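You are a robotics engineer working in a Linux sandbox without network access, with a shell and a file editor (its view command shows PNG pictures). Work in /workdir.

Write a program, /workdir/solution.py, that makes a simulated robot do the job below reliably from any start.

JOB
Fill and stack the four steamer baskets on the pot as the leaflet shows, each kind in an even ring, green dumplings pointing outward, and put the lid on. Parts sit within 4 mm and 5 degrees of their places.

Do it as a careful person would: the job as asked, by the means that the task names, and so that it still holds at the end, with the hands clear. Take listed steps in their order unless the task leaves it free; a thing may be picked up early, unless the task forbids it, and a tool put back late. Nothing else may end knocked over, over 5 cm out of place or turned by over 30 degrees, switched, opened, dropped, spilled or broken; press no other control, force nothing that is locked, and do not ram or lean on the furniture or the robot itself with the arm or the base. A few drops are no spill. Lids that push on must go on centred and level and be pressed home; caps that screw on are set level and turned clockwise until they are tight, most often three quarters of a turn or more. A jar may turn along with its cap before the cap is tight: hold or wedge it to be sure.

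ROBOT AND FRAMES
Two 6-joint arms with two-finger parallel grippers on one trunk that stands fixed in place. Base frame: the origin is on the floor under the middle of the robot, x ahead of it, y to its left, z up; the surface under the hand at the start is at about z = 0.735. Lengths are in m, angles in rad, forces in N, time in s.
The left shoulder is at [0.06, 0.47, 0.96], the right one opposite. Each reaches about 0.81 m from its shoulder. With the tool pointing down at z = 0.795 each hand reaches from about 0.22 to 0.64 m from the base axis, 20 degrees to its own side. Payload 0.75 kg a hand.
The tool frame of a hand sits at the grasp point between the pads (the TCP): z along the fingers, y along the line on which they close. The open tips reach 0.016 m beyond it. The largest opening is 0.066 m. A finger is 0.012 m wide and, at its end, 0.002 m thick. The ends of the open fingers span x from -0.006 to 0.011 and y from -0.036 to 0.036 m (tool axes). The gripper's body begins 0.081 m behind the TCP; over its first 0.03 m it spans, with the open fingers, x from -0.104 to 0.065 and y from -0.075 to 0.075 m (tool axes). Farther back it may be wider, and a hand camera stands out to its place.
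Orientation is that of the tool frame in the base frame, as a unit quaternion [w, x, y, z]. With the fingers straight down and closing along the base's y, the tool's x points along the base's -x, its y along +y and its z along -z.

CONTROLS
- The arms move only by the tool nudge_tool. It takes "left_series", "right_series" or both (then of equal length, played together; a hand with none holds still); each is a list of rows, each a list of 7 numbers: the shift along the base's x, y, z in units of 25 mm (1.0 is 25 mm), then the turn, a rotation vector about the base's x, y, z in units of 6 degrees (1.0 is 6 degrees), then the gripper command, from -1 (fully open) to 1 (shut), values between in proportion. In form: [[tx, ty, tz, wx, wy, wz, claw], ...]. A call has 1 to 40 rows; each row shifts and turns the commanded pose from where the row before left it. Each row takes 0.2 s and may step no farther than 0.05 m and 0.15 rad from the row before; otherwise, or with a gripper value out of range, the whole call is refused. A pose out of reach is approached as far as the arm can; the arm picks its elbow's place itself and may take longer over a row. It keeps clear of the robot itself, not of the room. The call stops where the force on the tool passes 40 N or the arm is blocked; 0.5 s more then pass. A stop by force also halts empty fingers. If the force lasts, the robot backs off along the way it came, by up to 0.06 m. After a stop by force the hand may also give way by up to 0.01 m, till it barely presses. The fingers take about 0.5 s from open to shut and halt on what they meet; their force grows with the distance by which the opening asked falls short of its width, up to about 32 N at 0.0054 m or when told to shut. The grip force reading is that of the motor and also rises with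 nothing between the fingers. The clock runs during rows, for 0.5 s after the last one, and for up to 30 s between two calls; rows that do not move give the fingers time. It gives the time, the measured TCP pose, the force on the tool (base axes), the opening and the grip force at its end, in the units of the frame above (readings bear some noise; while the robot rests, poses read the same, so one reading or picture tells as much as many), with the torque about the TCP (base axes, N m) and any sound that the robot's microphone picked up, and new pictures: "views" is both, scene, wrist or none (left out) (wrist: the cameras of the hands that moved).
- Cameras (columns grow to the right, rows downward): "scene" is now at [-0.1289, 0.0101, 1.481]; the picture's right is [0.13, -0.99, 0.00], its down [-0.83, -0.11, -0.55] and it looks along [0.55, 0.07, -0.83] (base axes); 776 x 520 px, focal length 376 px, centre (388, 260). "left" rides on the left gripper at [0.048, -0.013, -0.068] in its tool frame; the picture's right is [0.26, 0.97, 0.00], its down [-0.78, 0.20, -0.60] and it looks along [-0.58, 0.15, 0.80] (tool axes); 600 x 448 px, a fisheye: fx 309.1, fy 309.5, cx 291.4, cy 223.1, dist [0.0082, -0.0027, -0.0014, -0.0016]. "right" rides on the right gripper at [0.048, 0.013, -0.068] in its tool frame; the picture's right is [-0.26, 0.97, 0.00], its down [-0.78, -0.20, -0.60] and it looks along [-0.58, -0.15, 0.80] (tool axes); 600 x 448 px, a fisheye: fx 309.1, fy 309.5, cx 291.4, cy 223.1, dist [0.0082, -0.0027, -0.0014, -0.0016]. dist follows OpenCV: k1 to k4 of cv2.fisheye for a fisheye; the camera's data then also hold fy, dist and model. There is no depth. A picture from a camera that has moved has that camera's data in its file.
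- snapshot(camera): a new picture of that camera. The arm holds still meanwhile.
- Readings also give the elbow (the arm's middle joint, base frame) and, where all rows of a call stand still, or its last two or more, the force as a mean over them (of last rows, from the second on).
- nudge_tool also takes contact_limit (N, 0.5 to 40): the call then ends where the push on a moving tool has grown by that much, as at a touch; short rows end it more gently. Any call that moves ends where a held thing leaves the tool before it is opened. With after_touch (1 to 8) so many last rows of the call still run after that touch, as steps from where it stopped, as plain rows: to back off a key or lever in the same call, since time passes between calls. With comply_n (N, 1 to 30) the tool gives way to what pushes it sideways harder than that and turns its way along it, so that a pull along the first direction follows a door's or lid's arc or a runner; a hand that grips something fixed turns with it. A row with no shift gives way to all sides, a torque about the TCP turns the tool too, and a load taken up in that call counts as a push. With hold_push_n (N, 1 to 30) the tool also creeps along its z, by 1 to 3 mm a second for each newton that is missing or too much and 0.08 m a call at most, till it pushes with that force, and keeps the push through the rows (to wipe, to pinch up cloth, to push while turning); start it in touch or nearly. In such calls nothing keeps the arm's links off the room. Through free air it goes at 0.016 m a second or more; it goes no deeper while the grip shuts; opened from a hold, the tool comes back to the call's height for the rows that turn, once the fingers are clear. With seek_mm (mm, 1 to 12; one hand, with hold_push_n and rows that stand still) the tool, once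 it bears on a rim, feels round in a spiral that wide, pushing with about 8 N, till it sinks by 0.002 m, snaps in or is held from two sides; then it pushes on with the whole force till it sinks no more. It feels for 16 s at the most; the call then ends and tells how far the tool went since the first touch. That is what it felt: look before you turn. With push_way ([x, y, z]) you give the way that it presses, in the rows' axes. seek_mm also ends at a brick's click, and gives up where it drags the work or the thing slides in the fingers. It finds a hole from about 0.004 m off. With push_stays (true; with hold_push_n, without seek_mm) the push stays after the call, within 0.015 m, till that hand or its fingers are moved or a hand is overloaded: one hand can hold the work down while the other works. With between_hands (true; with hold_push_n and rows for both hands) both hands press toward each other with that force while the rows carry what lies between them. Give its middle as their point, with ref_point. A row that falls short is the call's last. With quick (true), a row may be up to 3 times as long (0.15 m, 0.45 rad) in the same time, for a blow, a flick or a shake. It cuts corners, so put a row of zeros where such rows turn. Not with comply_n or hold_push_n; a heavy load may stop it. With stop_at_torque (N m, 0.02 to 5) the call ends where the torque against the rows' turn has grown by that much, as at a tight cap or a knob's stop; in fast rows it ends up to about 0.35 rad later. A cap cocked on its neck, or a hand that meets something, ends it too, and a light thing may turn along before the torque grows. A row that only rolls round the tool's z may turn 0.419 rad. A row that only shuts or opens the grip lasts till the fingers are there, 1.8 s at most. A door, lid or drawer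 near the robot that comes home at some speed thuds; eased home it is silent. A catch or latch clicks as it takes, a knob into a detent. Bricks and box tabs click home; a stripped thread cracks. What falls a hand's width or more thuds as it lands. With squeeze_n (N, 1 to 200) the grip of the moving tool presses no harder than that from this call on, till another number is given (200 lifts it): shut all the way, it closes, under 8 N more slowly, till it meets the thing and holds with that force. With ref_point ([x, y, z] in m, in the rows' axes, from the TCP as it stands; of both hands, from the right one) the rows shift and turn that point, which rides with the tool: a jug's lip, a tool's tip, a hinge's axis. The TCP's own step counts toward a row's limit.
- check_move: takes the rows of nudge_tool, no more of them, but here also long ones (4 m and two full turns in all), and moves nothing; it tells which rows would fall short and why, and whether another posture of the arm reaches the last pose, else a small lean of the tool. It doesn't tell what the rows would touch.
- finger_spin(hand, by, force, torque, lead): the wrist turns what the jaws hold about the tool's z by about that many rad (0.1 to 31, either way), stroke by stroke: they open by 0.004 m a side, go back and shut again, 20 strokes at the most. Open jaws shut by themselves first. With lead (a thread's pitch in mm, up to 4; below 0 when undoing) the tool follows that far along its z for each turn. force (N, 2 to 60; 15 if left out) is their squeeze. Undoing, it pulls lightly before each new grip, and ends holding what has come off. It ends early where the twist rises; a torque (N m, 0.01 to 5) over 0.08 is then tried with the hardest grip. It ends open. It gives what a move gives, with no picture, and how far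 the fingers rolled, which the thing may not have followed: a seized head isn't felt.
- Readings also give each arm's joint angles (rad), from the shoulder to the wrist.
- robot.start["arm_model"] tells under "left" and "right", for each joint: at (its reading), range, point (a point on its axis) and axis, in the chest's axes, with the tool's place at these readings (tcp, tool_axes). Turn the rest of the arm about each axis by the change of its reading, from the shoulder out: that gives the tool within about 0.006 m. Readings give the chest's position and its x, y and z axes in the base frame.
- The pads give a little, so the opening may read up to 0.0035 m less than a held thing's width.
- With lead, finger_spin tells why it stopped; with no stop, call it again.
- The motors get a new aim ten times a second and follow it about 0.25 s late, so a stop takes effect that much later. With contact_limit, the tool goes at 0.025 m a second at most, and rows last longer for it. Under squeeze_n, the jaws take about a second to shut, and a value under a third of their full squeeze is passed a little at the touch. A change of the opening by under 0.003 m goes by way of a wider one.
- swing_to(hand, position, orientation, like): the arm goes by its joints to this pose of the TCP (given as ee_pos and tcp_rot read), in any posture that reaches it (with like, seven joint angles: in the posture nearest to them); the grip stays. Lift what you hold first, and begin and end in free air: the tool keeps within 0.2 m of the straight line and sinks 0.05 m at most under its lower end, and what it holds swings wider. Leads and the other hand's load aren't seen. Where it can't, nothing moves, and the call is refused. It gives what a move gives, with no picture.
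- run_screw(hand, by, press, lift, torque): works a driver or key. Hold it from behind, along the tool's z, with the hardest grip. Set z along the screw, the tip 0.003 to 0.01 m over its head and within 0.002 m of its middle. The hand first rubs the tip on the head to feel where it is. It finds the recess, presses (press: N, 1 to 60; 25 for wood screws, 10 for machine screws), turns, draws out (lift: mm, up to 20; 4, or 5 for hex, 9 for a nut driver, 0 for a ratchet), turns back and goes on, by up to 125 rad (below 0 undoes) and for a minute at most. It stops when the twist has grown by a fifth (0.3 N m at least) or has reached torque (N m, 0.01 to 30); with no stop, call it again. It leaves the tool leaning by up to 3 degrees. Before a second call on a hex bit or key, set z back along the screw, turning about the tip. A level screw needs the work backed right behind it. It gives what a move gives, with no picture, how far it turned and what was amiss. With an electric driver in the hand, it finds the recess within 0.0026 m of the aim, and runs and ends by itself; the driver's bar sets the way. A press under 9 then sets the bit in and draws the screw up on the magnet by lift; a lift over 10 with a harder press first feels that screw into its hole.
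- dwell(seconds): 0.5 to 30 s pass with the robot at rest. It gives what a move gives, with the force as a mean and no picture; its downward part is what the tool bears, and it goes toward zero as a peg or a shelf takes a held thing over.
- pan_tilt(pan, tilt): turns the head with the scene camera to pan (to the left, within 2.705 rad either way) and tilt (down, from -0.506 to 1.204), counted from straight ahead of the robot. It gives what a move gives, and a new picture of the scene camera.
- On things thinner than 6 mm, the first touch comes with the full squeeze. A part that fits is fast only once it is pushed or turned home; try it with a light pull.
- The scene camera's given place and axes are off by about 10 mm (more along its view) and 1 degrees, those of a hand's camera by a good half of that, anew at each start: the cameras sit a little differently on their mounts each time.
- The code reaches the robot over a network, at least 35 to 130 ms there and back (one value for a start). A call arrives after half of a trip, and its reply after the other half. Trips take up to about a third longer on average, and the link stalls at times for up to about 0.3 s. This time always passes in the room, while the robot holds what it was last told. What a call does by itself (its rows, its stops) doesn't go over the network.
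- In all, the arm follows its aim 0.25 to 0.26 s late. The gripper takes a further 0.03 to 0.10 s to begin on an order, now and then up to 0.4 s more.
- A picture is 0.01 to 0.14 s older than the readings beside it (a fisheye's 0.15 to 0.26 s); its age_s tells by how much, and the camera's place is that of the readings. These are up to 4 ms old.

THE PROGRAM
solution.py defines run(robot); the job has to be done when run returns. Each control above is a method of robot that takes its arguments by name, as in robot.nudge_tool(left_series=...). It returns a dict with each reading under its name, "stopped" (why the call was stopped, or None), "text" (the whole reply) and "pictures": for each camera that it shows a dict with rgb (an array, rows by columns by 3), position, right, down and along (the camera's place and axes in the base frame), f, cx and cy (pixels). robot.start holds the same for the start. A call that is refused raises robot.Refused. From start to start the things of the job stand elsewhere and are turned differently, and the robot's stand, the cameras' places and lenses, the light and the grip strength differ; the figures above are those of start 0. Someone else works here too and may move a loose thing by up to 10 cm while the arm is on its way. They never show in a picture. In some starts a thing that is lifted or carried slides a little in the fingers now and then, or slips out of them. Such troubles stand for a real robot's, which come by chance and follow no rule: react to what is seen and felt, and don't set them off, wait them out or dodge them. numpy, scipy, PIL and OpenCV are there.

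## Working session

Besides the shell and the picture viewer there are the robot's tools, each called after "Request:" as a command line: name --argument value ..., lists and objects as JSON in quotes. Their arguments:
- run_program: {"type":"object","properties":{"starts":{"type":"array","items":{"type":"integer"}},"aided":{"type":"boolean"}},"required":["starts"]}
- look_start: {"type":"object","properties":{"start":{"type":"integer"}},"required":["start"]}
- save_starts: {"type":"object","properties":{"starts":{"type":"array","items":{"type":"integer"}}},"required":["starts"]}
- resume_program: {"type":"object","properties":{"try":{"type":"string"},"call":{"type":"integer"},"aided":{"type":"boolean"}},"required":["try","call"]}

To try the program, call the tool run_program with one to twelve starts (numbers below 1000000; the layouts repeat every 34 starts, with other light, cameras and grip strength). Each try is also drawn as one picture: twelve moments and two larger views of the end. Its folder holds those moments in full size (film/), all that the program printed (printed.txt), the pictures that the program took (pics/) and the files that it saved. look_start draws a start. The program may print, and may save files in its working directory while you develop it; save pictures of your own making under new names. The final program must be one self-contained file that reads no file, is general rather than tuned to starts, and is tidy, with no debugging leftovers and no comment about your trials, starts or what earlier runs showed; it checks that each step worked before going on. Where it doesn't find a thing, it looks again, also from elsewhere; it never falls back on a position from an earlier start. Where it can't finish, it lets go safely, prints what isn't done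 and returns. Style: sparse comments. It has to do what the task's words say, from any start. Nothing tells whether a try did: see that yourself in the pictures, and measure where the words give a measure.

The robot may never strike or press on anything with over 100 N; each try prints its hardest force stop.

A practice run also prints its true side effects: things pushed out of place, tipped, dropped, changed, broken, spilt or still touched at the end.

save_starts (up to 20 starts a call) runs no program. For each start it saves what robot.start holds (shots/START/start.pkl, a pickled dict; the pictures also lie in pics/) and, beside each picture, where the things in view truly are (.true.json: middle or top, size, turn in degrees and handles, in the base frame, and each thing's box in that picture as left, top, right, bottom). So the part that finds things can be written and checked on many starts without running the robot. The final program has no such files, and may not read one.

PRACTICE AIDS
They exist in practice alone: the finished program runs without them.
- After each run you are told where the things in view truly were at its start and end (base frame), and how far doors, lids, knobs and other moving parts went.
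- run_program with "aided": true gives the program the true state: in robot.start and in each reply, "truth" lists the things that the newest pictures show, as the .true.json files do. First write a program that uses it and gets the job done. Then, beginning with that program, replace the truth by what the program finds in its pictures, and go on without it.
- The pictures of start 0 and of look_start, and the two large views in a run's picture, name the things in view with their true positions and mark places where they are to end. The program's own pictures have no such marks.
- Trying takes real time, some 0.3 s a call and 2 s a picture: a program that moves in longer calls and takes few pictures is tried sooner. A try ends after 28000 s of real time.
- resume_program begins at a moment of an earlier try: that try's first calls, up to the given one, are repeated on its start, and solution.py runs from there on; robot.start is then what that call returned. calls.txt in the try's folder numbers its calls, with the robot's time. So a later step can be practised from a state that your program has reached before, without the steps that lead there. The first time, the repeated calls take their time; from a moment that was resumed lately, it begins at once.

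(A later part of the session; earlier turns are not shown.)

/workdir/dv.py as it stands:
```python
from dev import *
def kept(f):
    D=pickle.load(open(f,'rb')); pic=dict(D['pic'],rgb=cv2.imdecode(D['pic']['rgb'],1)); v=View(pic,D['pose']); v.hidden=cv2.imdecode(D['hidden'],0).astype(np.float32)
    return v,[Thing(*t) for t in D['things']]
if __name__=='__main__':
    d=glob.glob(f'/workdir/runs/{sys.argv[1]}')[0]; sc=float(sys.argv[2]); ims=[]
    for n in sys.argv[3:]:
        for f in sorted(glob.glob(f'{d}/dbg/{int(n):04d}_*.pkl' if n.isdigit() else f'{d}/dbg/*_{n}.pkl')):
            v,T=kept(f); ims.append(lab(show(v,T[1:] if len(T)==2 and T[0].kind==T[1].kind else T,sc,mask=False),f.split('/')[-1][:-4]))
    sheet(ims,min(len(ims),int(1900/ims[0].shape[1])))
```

Request:
run_program --starts '[0]' --aided true

```text
start 0: the program ran to its end; ended at 412 s after 239 calls; force stops 0; side effects: none; picture: runs/011_start0/film.png
truly, at the start (base frame, m): steamer pot middle [0.542, 0.025, 0.784], turned -90.0 degrees; bamboo steamer basket middle [0.378, 0.387, 0.774], turned -90.0 degrees; frozen white bun middle [0.31, -0.122, 0.763], turned -3.0 degrees; frozen white bun middle [0.34, -0.215, 0.763], turned -9.0 degrees; frozen white bun middle [0.318, -0.324, 0.763], turned -83.0 degrees; bamboo steamer basket middle [0.378, 0.207, 0.774], turned -53.0 degrees; frozen yellow corn cone middle [0.395, -0.153, 0.764], turned -81.0 degrees; frozen yellow corn cone middle [0.42, -0.215, 0.764], turned -2.0 degrees; frozen yellow corn cone middle [0.42, -0.295, 0.764], turned -9.0 degrees; frozen yellow corn cone middle [0.42, -0.375, 0.764], turned -3.0 degrees; bamboo steamer basket middle [0.604, 0.42, 0.774], turned -166.0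 degrees; frozen green dumpling middle [0.5, -0.135, 0.761], turned 8.0 degrees; frozen green dumpling middle [0.489, -0.206, 0.761], turned -126.0 degrees; frozen green dumpling middle [0.309, -0.383, 0.761], turned -13.0 degrees; frozen green dumpling middle [0.488, -0.368, 0.761], turned 101.0 degrees; bamboo steamer basket middle [0.556, 0.207, 0.774], turned 21.0 degrees
truly, at the end (base frame, m): steamer pot middle [0.366, 0.18, 0.784], turned -91.0 degrees; bamboo steamer basket middle [0.378, 0.387, 0.774], turned -90.0 degrees; frozen white bun middle [0.403, 0.194, 0.843], turned -100.0 degrees; frozen white bun middle [0.334, 0.204, 0.843], turned -106.0 degrees; frozen white bun middle [0.362, 0.141, 0.843], turned 174.0 degrees; bamboo steamer basket middle [0.367, 0.18, 0.842], turned -66.0 degrees; frozen yellow corn cone middle [0.395, -0.153, 0.764], turned -81.0 degrees; frozen yellow corn cone middle [0.42, -0.215, 0.764], turned -2.0 degrees; frozen yellow corn cone middle [0.42, -0.295, 0.764], turned -9.0 degrees; frozen yellow corn cone middle [0.42, -0.375, 0.764], turned -3.0 degrees; bamboo steamer basket middle [0.604, 0.42, 0.774], turned -166.0 degrees; frozen green dumpling middle [0.5, -0.135, 0.761], turned 8.0 degrees; frozen green dumpling middle [0.489, -0.206, 0.761], turned -126.0 degrees; frozen green dumpling middle [0.309, -0.383, 0.761], turned -13.0 degrees; frozen green dumpling middle [0.488, -0.368, 0.761], turned 101.0 degrees; bamboo steamer basket middle [0.555, 0.209, 0.774], turned 22.0 degrees
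```

```bash
cd /workdir; cat runs/011_start0/printed.txt | head; cut -c1-150 runs/011_start0/trace.txt | sed -n '16,140p'
```

```text
    56 c26   mv r n1 to 457.8 -195.1 890.0 err[-0.6 -0.4 0.8] rot0.3 F[-6 -4 -0] w66.0 q4,5,6[0.0 1.2 2.4] calls1
    62 c28   mv r n1 to 341.5 -1.3 900.0 err[-1.8 -1.0 -2.2] rot0.5 F[-4 -8 -1] w66.0 q4,5,6[0.0 1.4 0.0] calls1
    67 c30   mv r n1 to 330.0 -480.0 1100.0 err[1.1 -0.3 0.5] rot0.7 F[0 0 -3] w66.0 q4,5,6[-0.0 1.7 -0.0] calls1
    81 c32   fit v4 pot q0.83 s1.00 d[0.0 -0.0 -0.1] t0.7
    81 c32   fit v4 lid q1.00 s1.00 d[0.0 -0.0 -0.0] t0.2
    81 c32   note_food [v4]
    81 c32     -> bun3 cone4 dumpling4 purse4
    81 c32 ==== 1 bringing the pot within reach
    81 c32 move_vessel basket(372.4 209.6 802.0 y-52.3 t0.1) basket(550.0 210.9 802.2 y22.0 t0.0)
    81 c32   look_down_on basket(550.0 210.9 802.2 y22.0 t0.0)
    86 c33     mv l n1 to 535.9 225.0 892.2 err[-0.7 -2.4 -4.5] rot0.8 F[-8 5 -0] w66.0 q4,5,6[-0.0 1.3 -0.3] calls1
    86 c34     fit v34 basket q0.87 s0.84 d[0.8 -0.6 -0.2] t0.2
    86 c34     -> basket(550.9 210.3 802.0 y21.4 t0.2)
    86 c34   pick_vessel basket(372.4 209.6 802.0 y-52.3 t0.1) 550.9 210.3 852.0 ..
    86 c34     look_down_on basket(372.4 209.6 802.0 y-52.3 t0.1)
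    89 c35       mv l n1 to 362.4 226.9 892.0 err[0.6 0.1 2.3] rot0.5 F[5 -4 -1] w66.0 q4,5,6[-0.0 1.0 -0.4] calls1
    89 c36       fit v36 basket q0.87 s0.89 d[0.2 0.1 -0.6] t0.2
    89 c36       -> basket(372.6 209.7 801.3 y-52.8 t0.2)
    91 c37     mv l n1 to 297.5 198.0 841.3 err[1.3 0.3 0.4] rot0.1 F[1 -1 2] w28.1 q4,5,6[-0.0 0.8 -0.6] calls1
    91 c38     fit v38 basket q0.89 s0.78 d[-0.2 0.4 0.2] t0.2
    93 c39     mv l n2 to 297.3 198.6 791.5 err[-0.4 -0.0 0.1] rot0.5 F[1 -1 2] w28.1 q4,5,6[-0.0 0.7 -0.6] calls1
    93 c39     take l basket(372.4 210.1 801.5 y-52.8 t0.2) 0.003 0.012 200
    95 c40       -> width 6.3
    96 c41     mv l n1 to 297.3 198.6 821.5 err[-0.3 -0.9 -0.7] rot0.3 F[0 -1 -5] w6.1 q4,5,6[-0.0 0.8 -0.6] calls1
    96 c41   put_vessel basket(550.9 210.3 802.0 y21.4 t0.2) ..
   100 c42     mv l n3 to 477.3 188.8 863.4 err[0.1 -0.2 7.3] rot0.8 F[-6 3 -2] w6.1 q4,5,6[-0.0 1.2 -0.7] calls1
   100 c43     check_hold l v43
   100 c43       fit v43 basket q0.57 s0.28 d[0.3 -2.9 0.8] t1.0
   100 c43       fit v43 basket q0.86 s0.29 d[0.4 -4.4 0.2] t0.9
   100 c43       -> -2.4 75.9 -10.5 rot[-0.2 -0.0 0.0] was 1.9 76.7 -10.3
   104 c47     mv l n2 to 476.8 193.2 849.5 err[-0.2 0.5 -0.3] rot0.2 F[3 -2 -3] w6.1 q4,5,6[-0.0 1.1 -0.8] calls4
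   106 c48     mv l n1 to 476.8 193.2 840.5 err[-0.6 -1.2 0.6] rot0.4 F[1 0 1] w6.1 q4,5,6[-0.0 1.1 -0.7] calls1
   106 c48     let_go l 0.022
   110 c50     mv l n1 to 476.8 193.2 886.5 err[-0.2 -1.3 -0.6] rot0.4 F[0 -0 -3] w22.2 q4,5,6[-0.0 1.2 -0.7] calls1
   110 c50   look_down_on basket(550.1 209.5 851.9 y-44.7 t0.3)
   111 c51     mv l n1 to 545.0 228.8 941.9 err[0.7 0.7 1.5] rot0.7 F[-10 5 -2] w65.8 q4,5,6[-0.0 1.5 -0.9] calls1
   111 c52     fit v52 basket q0.92 s0.89 d[-0.5 -0.5 -1.9] t0.2
   111 c52     -> basket(549.6 209.1 850.0 y-46.8 t0.2)
   111 c52 move_vessel lid(368.0 27.7 768.5 y0.0 t0.2) basket(370.9 389.2 802.0 y-89.5 t0.2)
   111 c52   look_down_on basket(370.9 389.2 802.0 y-89.5 t0.2)
   115 c53     mv l n1 to 360.9 406.5 892.0 err[0.9 -1.5 5.7] rot0.4 F[6 -2 -1] w65.8 q4,5,6[-0.0 0.9 -0.9] calls1
   115 c54     fit v54 basket q0.93 s0.90 d[0.6 0.2 -0.3] t0.1
   115 c54     -> basket(371.5 389.4 801.7 y-89.4 t0.1)
   115 c54   pick_vessel lid(368.0 27.7 768.5 y0.0 t0.2) 371.5 389.4 818.7 ..
   115 c54     look_down_on lid(368.0 27.7 768.5 y0.0 t0.2)
   119 c55       mv l n1 to 373.2 47.1 858.5 err[-2.6 -0.6 -4.8] rot0.5 F[-6 8 -0] w65.8 q4,5,6[-0.0 1.2 -0.9] calls1
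   119 c56       fit v56 lid q0.94 s0.86 d[-0.3 -0.6 0.3] t0.3
   119 c56       -> lid(367.7 27.1 768.8 y0.0 t0.3)
   121 c57     mv l n1 to 367.1 24.9 845.8 err[-0.3 -0.2 -0.5] rot0.6 F[-6 8 -1] w45.9 q4,5,6[-0.0 1.3 -0.9] calls1
   121 c58     fit v58 lid q0.87 s0.66 d[-0.1 0.2 -0.3] t0.4
   125 c62     mv l n2 to 367.1 25.3 795.5 err[2.4 -2.4 2.3] rot0.5 F[4 -7 5] w45.7 q4,5,6[-0.0 1.1 -0.9] calls4
   125 c62     take l lid(367.6 27.3 768.5 y0.0 t0.3) 0.018 0.034 200
   127 c63       -> width 23.8
   129 c64     mv l n1 to 367.1 25.3 825.5 err[-3.1 3.0 -12.4] rot1.7 F[0 1 -4] w23.8 q4,5,6[-0.0 1.2 -0.9] calls1
   129 c64   put_vessel basket(371.5 389.4 801.7 y-89.4 t0.1) ..
   133 c65     mv l n3 to 376.4 387.9 871.9 err[3.7 -3.3 9.1] rot1.2 F[2 -1 -5] w23.8 q4,5,6[-0.0 0.9 -0.8] calls1
   133 c66     check_hold l v66
   133 c66       fit v66 lid q0.75 s0.54 d[4.3 -1.3 1.7] t0.8
   133 c66       fit v66 lid q0.71 s0.56 d[4.4 -1.4 1.7] t0.8
   133 c66       -> 0.8 -0.9 29.6 rot[0.6 -0.0 0.0] was 4.1 -4.1 31.0
   137 c70     mv l n2 to 371.9 389.0 856.3 err[0.6 -0.5 0.9] rot0.4 F[6 -1 -2] w23.8 q4,5,6[-0.0 0.8 -0.8] calls4
   139 c71     mv l n1 to 371.9 389.0 847.3 err[0.9 -0.0 -0.2] rot0.4 F[1 -0 5] w23.8 q4,5,6[-0.0 0.8 -0.8] calls1
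   139 c71     let_go l 0.040
   142 c73     mv l n1 to 371.9 389.0 893.3 err[1.3 -0.7 2.6] rot0.5 F[-0 -1 -4] w39.8 q4,5,6[-0.0 0.9 -0.8] calls1
   142 c73   look_down_on lid(372.4 389.3 817.6 y45.4 t0.2)
   143 c74     mv l n1 to 362.4 406.6 907.6 err[-1.0 0.4 -0.4] rot0.2 F[5 -1 -2] w65.8 q4,5,6[-0.0 1.0 -0.9] calls1
   143 c75     fit v75 lid q0.94 s0.86 d[-1.6 0.1 -0.7] t0.1
   143 c75     -> lid(370.8 389.4 816.9 y45.4 t0.1)
   143 c75 drag_pot 362.4 184.6 818.3
   143 c75   look_down_on pot(539.9 28.4 818.3 y90.5 t0.0)
   147 c76     mv l n1 to 474.8 89.7 908.3 err[-1.3 -0.9 -5.3] rot0.7 F[-7 7 -1] w65.8 q4,5,6[-0.0 1.5 -0.1] calls1
   147 c77     fit v77 pot q0.81 s0.73 d[-2.3 -0.6 3.4] t0.2
   147 c77     -> pot(537.6 27.9 821.7 y90.5 t0.2)
   150 c78   mv l n1 to 482.5 80.2 857.7 err[1.3 0.3 -0.1] rot0.5 F[-8 10 -1] w27.8 q4,5,6[-0.0 1.4 -1.6] calls1
   152 c79   mv l n2 to 482.5 80.2 817.7 err[-1.3 1.4 -0.3] rot0.2 F[0 -1 2] w27.8 q4,5,6[-0.0 1.3 -1.6] calls1
   152 c79   take l pot(537.6 27.9 821.7 y90.5 t0.2) 0.001 0.014 200
   154 c80     -> width 8.1
   160 c81   mv l n2 to 305.5 238.1 816.2 err[1.6 -2.7 4.8] rot0.9 F[6 -7 -6] w7.3 q4,5,6[-0.0 0.7 -1.6] calls1
   160 c81   let_go l 0.028
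   164 c83   mv l n1 to 307.2 238.0 871.3 err[0.7 -0.9 0.5] rot0.4 F[0 1 -4] w28.3 q4,5,6[-0.0 0.9 -1.6] calls1
   164 c83 drag_pot 362.4 184.6 818.3
   164 c83   look_down_on pot(363.2 181.1 822.0 y89.8 t0.0)
   165 c84     mv l n1 to 377.4 195.3 912.0 err[-1.6 -0.1 -2.0] rot0.2 F[-4 5 -0] w66.0 q4,5,6[-0.0 1.1 -1.7] calls1
   165 c85     fit v85 pot q0.79 s0.87 d[-2.6 2.0 0.4] t0.7
   165 c85     -> pot(360.6 183.2 822.4 y89.8 t0.7)
   165 c85 look_down_on pot(360.6 183.2 822.4 y89.8 t0.7) 0.130
   167 c86   mv l n1 to 374.7 197.3 952.4 err[1.2 0.2 -1.0] rot0.1 F[0 -0 -3] w66.0 q4,5,6[-0.0 1.2 -1.7] calls1
   167 c87   fit v87 pot q0.85 s0.94 d[0.2 0.4 -0.2] t0.7
   167 c87   -> pot(360.8 183.6 822.3 y89.8 t0.7)
   167 c87 ==== 2 the basket for the buns
   167 c87 move_vessel basket(549.6 209.1 850.0 y-46.8 t0.2) pot(360.8 183.6 822.3 y-67.0 t0.0) -1.169
   167 c87   look_down_on pot(360.8 183.6 822.3 y-67.0 t0.0)
   168 c88     mv l n1 to 374.9 197.7 912.3 err[-0.6 0.6 0.8] rot0.5 F[1 -0 2] w66.0 q4,5,6[-0.0 1.1 -1.7] calls1
   168 c89     fit v89 pot q0.80 s0.87 d[0.0 -0.6 -0.1] t0.8
   168 c89     -> pot(360.8 183.0 822.2 y-67.0 t0.8)
   168 c89   pick_vessel basket(549.6 209.1 850.0 y-46.8 t0.2) 360.8 183.0 872.2 [-1.169]
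   168 c89     look_down_on basket(549.6 209.1 850.0 y-46.8 t0.2)
   170 c90       mv l n1 to 554.8 228.4 940.0 err[0.6 2.8 -2.2] rot0.3 F[-10 5 -2] w66.0 q4,5,6[-0.0 1.5 -1.4] calls1
   170 c91       fit v91 basket q0.98 s0.86 d[0.1 -0.5 0.0] t0.2
   170 c91       -> basket(549.7 208.5 850.0 y-47.2 t0.2)
   172 c92     mv l n1 to 476.7 229.0 890.4 err[-0.2 -1.9 -1.1] rot0.5 F[9 -5 -2] w28.1 q4,5,6[-0.0 1.2 -1.4] calls1
   172 c93     fit v93 basket q0.93 s0.78 d[-0.4 0.3 0.3] t0.3
   175 c95     mv l n2 to 476.1 229.5 840.7 err[0.4 -0.3 0.0] rot0.2 F[-6 4 0] w28.1 q4,5,6[-0.0 1.1 -1.4] calls2
   175 c95     take l basket(549.3 208.8 850.4 y-47.2 t0.2) 0.003 0.012 200
   177 c96       -> width 6.3
   179 c97     mv l n1 to 476.1 229.5 870.7 err[-0.5 1.0 -3.4] rot0.5 F[0 -0 -6] w6.3 q4,5,6[-0.0 1.1 -1.4] calls1
   179 c97   put_vessel pot(360.8 183.0 822.2 y-67.0 t0.8) [-1.169]
   181 c98     mv l n3 to 298.8 226.5 884.5 err[4.6 -2.9 8.6] rot1.0 F[3 -3 -3] w6.3 q4,5,6[-0.0 1.0 -1.4] calls1
   181 c99     check_hold l v99
   181 c99       fit v99 basket q0.82 s0.28 d[2.4 2.3 -0.6] t0.8
   181 c99       fit v99 basket q0.82 s0.28 d[2.3 2.3 -0.6] t0.8
   181 c99       -> 6.0 76.1 -9.6 rot[0.2 -0.0 -0.0] was 2.7 75.6 -10.2
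   184 c101     mv l n2 to 296.4 224.2 870.8 err[-0.5 -0.1 -0.5] rot0.4 F[0 0 1] w6.3 q4,5,6[-0.0 0.9 -1.4] calls2
   186 c102     mv l n1 to 296.4 224.2 861.8 err[-0.3 0.0 -1.1] rot0.4 F[0 -0 2] w6.3 q4,5,6[-0.0 0.9 -1.4] calls1
   186 c102     let_go l 0.022
   189 c104     mv l n1 to 296.4 224.2 907.8 err[0.8 -1.4 3.2] rot0.4 F[-0 0 -4] w22.3 q4,5,6[-0.0 1.0 -1.4] calls1
   189 c104   look_down_on basket(360.3 182.7 870.3 y-67.3 t0.2)
   191 c105     mv l n1 to 370.3 200.0 960.3 err[-0.4 0.9 -1.9] rot0.3 F[-5 3 -1] w66.0 q4,5,6[-0.0 1.3 -1.4] calls1
   191 c106     fit v106 basket q0.90 s0.87 d[-0.1 0.3 -0.9] t0.2
   191 c106     -> basket(360.1 183.0 869.4 y-64.7 t0.2)
   191 c106 ==== 3 the buns
   191 c107 note_food [v107]
   191 c107   -> bun3 cone4 dumpling4 purse4
   191 c107 pick r bun(316.1 -322.4 747.0 y0.0 t0.0)
   195 c108   mv r n1 to 317.6 -320.9 823.0 err[3.6 2.4 3.5] rot1.4 F[1 0 3] w66.0 q4,5,6[-0.0 0.7 -0.2] calls1
```

View /workdir/runs/011_start0/film.png

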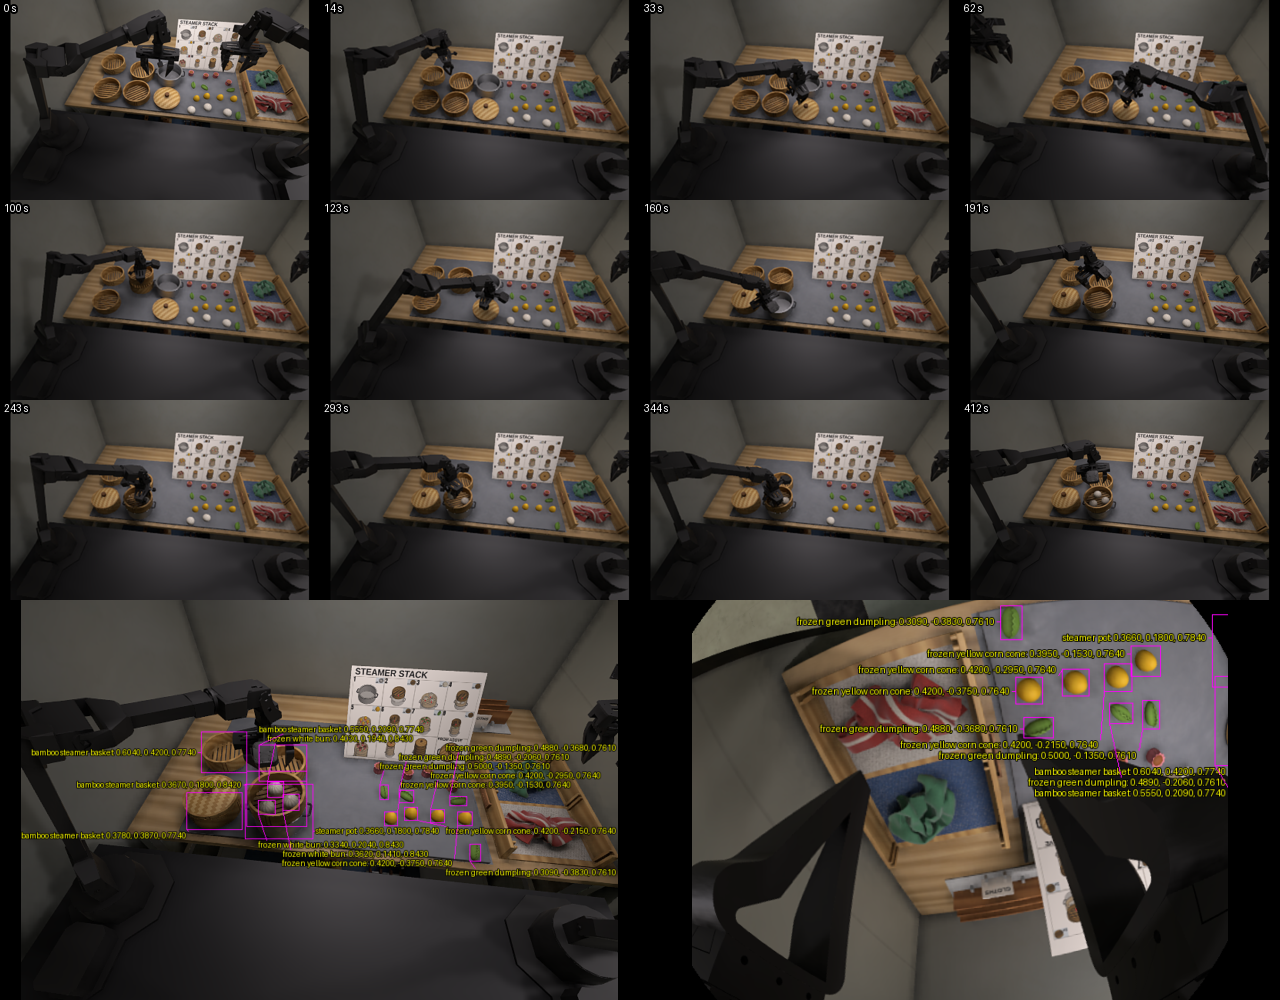

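```bash
cd /workdir; cut -c1-140 runs/011_start0/trace.txt | sed -n '141,400p' | grep -v 'look_down_on\|let_go\|take' | awk 'NR<40 || !/ mv /' | head -110; ls -l --time-style=full-iso runs/011_start0/state[04].pkl; python3 dv.py '011*' 1 87 43 inspect
```

```text
   195 c109   fit v109 bun q0.88 s1.00 d[0.8 0.3 0.2] t0.0
   200 c113   mv r n2 to 318.4 -320.6 767.2 err[-0.3 0.0 -0.8] rot0.3 F[-3 -2 2] w66.0 q4,5,6[-0.0 0.5 -0.2] calls4
   202 c114     -> width 43.2
   204 c115   mv r n1 to 318.4 -320.6 823.2 err[-0.8 0.2 0.7] rot0.2 F[-0 0 -5] w43.2 q4,5,6[-0.0 0.7 -0.2] calls1
   204 c115 put_down r
   207 c116   mv r n1 to 330.7 -27.2 817.1 err[-1.4 -2.1 -4.3] rot0.7 F[-4 -7 1] w43.2 q4,5,6[-0.0 1.1 -0.2] calls1
   208 c117   mv r n1 to 330.7 -27.2 767.1 err[-0.0 -0.7 -0.2] rot0.3 F[-1 -2 6] w43.2 q4,5,6[-0.0 1.0 -0.2] calls1
   212 c119   mv r n1 to 330.7 -27.2 817.1 err[-0.6 1.1 -2.2] rot0.9 F[-1 -0 -5] w59.2 q4,5,6[-0.0 1.2 -0.2] calls1
   216 c120 mv r n1 to 330.0 -480.0 1100.0 err[2.1 -0.4 2.0] rot0.3 F[-1 -1 -4] w59.2 q4,5,6[-0.0 1.7 0.0] calls1
   216 c120 pick l bun(330.1 -30.6 747.0 y75.1 t0.0)
   220 c121   mv l n3 to 328.7 -32.0 823.0 err[-0.5 1.3 -2.2] rot0.4 F[-4 7 0] w66.0 q4,5,6[-0.0 1.3 -1.3] calls1
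   220 c122   fit v122 bun q0.83 s1.00 d[-1.1 -0.1 -0.4] t0.0
   226 c126   mv l n2 to 327.5 -32.1 766.6 err[0.2 -1.6 3.2] rot0.2 F[2 -2 -3] w66.0 q4,5,6[-0.0 1.2 -1.3] calls4
   228 c127     -> width 43.9
   229 c128   mv l n1 to 327.5 -32.1 822.6 err[-1.2 0.7 -6.3] rot0.5 F[-1 -1 -4] w43.9 q4,5,6[-0.0 1.3 -1.3] calls1
   229 c128 place bun 2
   239 c130   mv l n3 to 355.8 146.4 909.7 err[2.8 -4.2 10.4] rot1.0 F[2 -2 -3] w43.9 q4,5,6[-0.0 1.2 2.2] calls2
   239 c131   check_hold l v131
   239 c131     fit v131 bun q0.72 s0.72 d[-0.3 -1.5 1.2] t0.8
   239 c131     fit v131 bun q0.76 s0.72 d[-0.3 -1.7 1.3] t1.1
   239 c131     -> 3.9 0.1 22.2 rot[0.2 1.5 0.0] was 2.2 0.0 23.5
   239 c131   fit v131 basket q0.73 s0.67 d[0.2 1.1 0.0] t0.1
   241 c133   mv l n1 to 356.4 148.6 908.5 err[0.0 -1.0 1.2] rot0.4 F[-4 4 -0] w43.9 q4,5,6[-0.0 1.2 2.3] calls2
   246 c137   mv l n2 to 356.4 148.6 849.5 err[0.6 -0.8 0.7] rot0.2 F[4 -5 8] w43.9 q4,5,6[-0.1 1.0 2.3] calls4
   249 c139   mv l n1 to 356.4 148.6 908.5 err[0.3 0.0 0.1] rot0.3 F[1 0 -3] w52.9 q4,5,6[-0.0 1.2 2.2] calls1
   249 c139 inspect bun
   250 c140     mv l n1 to 360.3 164.1 959.5 err[0.0 -0.6 3.1] rot0.3 F[-1 1 -3] w65.8 q4,5,6[-0.0 1.3 2.3] calls1
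   250 c141     fit v141 basket q0.90 s0.87 d[-0.3 0.2 1.2] t0.2
   250 c141     -> basket(360.1 184.3 870.7 y-64.7 t0.2)
   250 c141   -> [0, 1] -1.4 0.2 -0.4 0.0
   250 c142 note_food [v142]
   250 c142   -> bun2 cone4 dumpling4 purse4
   250 c142 pick r bun(337.4 -212.6 747.0 y0.0 t0.0)
   254 c143   mv r n1 to 338.8 -211.2 823.0 err[-1.0 2.2 2.1] rot0.6 F[-4 -3 1] w65.3 q4,5,6[-0.0 0.8 0.0] calls1
   254 c144   fit v144 bun q0.88 s1.00 d[1.0 0.5 0.1] t0.0
   260 c148   mv r n2 to 339.9 -210.7 767.1 err[1.0 0.1 0.5] rot0.3 F[-1 -1 -4] w65.3 q4,5,6[-0.0 0.7 -0.0] calls4
   262 c149     -> width 44.1
   264 c150   mv r n1 to 339.9 -210.7 823.1 err[-0.1 -1.4 -1.1] rot0.4 F[0 0 -4] w44.1 q4,5,6[-0.0 0.8 0.0] calls1
   264 c150 put_down r
   275 c155 pick l bun(329.7 -30.9 747.0 y60.0 t0.0)
   278 c157   fit v157 bun q0.97 s1.00 d[-1.0 0.9 0.0] t0.0
   285 c162     -> width 43.9
   286 c163 place bun 1
   293 c165   check_hold l v165
   293 c165     fit v165 bun q0.37 s0.70 d[-0.1 0.7 0.4] t0.7
   293 c165     fit v165 bun q0.34 s0.72 d[-5.2 2.4 5.4] t4.4
   293 c165     -> 2.1 0.0 17.7 rot[0.0 0.0 0.0] was 2.1 0.0 17.7
   293 c165   fit v165 basket q0.82 s0.71 d[1.4 -0.5 0.1] t0.2
   299 c169 inspect bun
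   300 c171     fit v171 basket q0.90 s0.86 d[-0.9 0.6 -1.2] t0.1
   300 c171     -> basket(360.6 184.4 869.7 y-64.7 t0.1)
   300 c171   -> [0, 2] 2.7 -4.3 0.0 0.0 | 2.2 -0.2 -3.4 37.0
   300 c171 pick l bun(358.5 141.3 826.7 y-97.0 t0.0)
   304 c173   fit v173 bun q0.40 s1.00 d[0.2 -0.4 0.1] t0.0
   311 c178     -> width 44.4
   313 c179 place bun 2
   319 c181   check_hold l v181
   319 c181     fit v181 bun q0.73 s0.69 d[0.0 1.1 0.9] t0.5
   319 c181     fit v181 bun q0.78 s0.69 d[-0.1 0.3 0.9] t3.9
   319 c181     -> 1.7 0.1 18.7 rot[-0.4 4.2 -0.0] was 2.0 0.0 19.6
   319 c181   fit v181 basket q0.78 s0.67 d[0.7 -1.0 0.0] t0.1
   333 c187 inspect bun
   335 c189     fit v189 basket q0.94 s0.88 d[-1.5 -0.5 -0.1] t0.4
   335 c189     -> basket(359.8 182.8 869.6 y-64.7 t0.4)
   335 c189   -> [0, 1] 0.1 0.5 0.2 0.0 | 1.4 -3.2 -7.6 37.0
   335 c189 pick l bun(330.1 203.1 818.9 y0.0 t0.0)
   338 c191   fit v191 bun q0.30 s1.00 d[2.0 0.8 0.0] t0.0
   338 c191   fit v191 bun q0.66 s1.00 d[3.2 1.5 2.7] t2.3
   346 c196     -> width 44.5
   348 c197 place bun 1
   349 c199   check_hold l v199
   349 c199     fit v199 bun q0.32 s0.73 d[-0.9 2.2 5.6] t0.9
   349 c199     fit v199 bun q0.34 s0.73 d[-2.1 3.6 6.3] t4.4
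   349 c199     -> 4.4 0.0 22.7 rot[0.0 0.0 0.0] was 4.4 0.0 22.7
   349 c199   fit v199 basket q0.74 s0.68 d[2.0 -1.0 0.2] t0.0
   358 c206 inspect bun
   359 c208     fit v208 basket q0.85 s0.84 d[0.2 0.1 -0.2] t0.1
   359 c208     -> basket(361.9 182.0 869.5 y-64.7 t0.1)
   359 c208   -> [0] 0.0 0.5 0.4 0.0 | -0.1 -1.2 -7.6 37.0
   359 c209 note_food [v209]
   359 c209   -> bun1 cone4 dumpling4 purse4
   359 c209 pick r bun(306.8 -120.0 747.0 y0.0 t0.0)
   364 c211   fit v211 bun q0.94 s1.00 d[0.9 0.4 0.1] t0.0
   368 c213     -> width 44.4
   370 c214 put_down r
   381 c219 pick l bun(329.3 -30.9 747.0 y59.9 t0.0)
   386 c221   fit v221 bun q0.75 s1.00 d[-0.9 0.4 0.1] t0.0
   386 c221   fit v221 bun q0.78 s1.00 d[0.5 0.3 -0.0] t3.0
   393 c226     -> width 43.7
   395 c227 place bun 0
   401 c229   check_hold l v229
   401 c229     fit v229 bun q0.58 s0.69 d[0.4 -0.4 0.4] t0.9
   401 c229     fit v229 bun q0.64 s0.69 d[0.4 -0.5 0.4] t1.4
   401 c229     -> 0.6 0.6 17.4 rot[0.1 -0.1 -0.0] was 0.5 0.0 17.8
   401 c229   fit v229 basket q0.90 s0.67 d[-1.1 -0.0 0.1] t0.0
   411 c237 inspect bun
   412 c239     fit v239 basket q0.96 s0.88 d[0.0 0.5 0.1] t0.3
   412 c239     -> basket(360.7 182.5 869.7 y-64.7 t0.3)
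   412 c239   -> [] -1.8 0.5 0.1 0.0 | -1.5 -1.4 -0.6 0.0 | 0.5 -0.1 0.1 0.0
-rw-r--r-- 1 agent agent 3614 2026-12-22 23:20:41.641610160 +0000 runs/011_start0/state0.pkl
-rw-r--r-- 1 agent agent 7850 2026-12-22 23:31:37.916105493 +0000 runs/011_start0/state4.pkl
```

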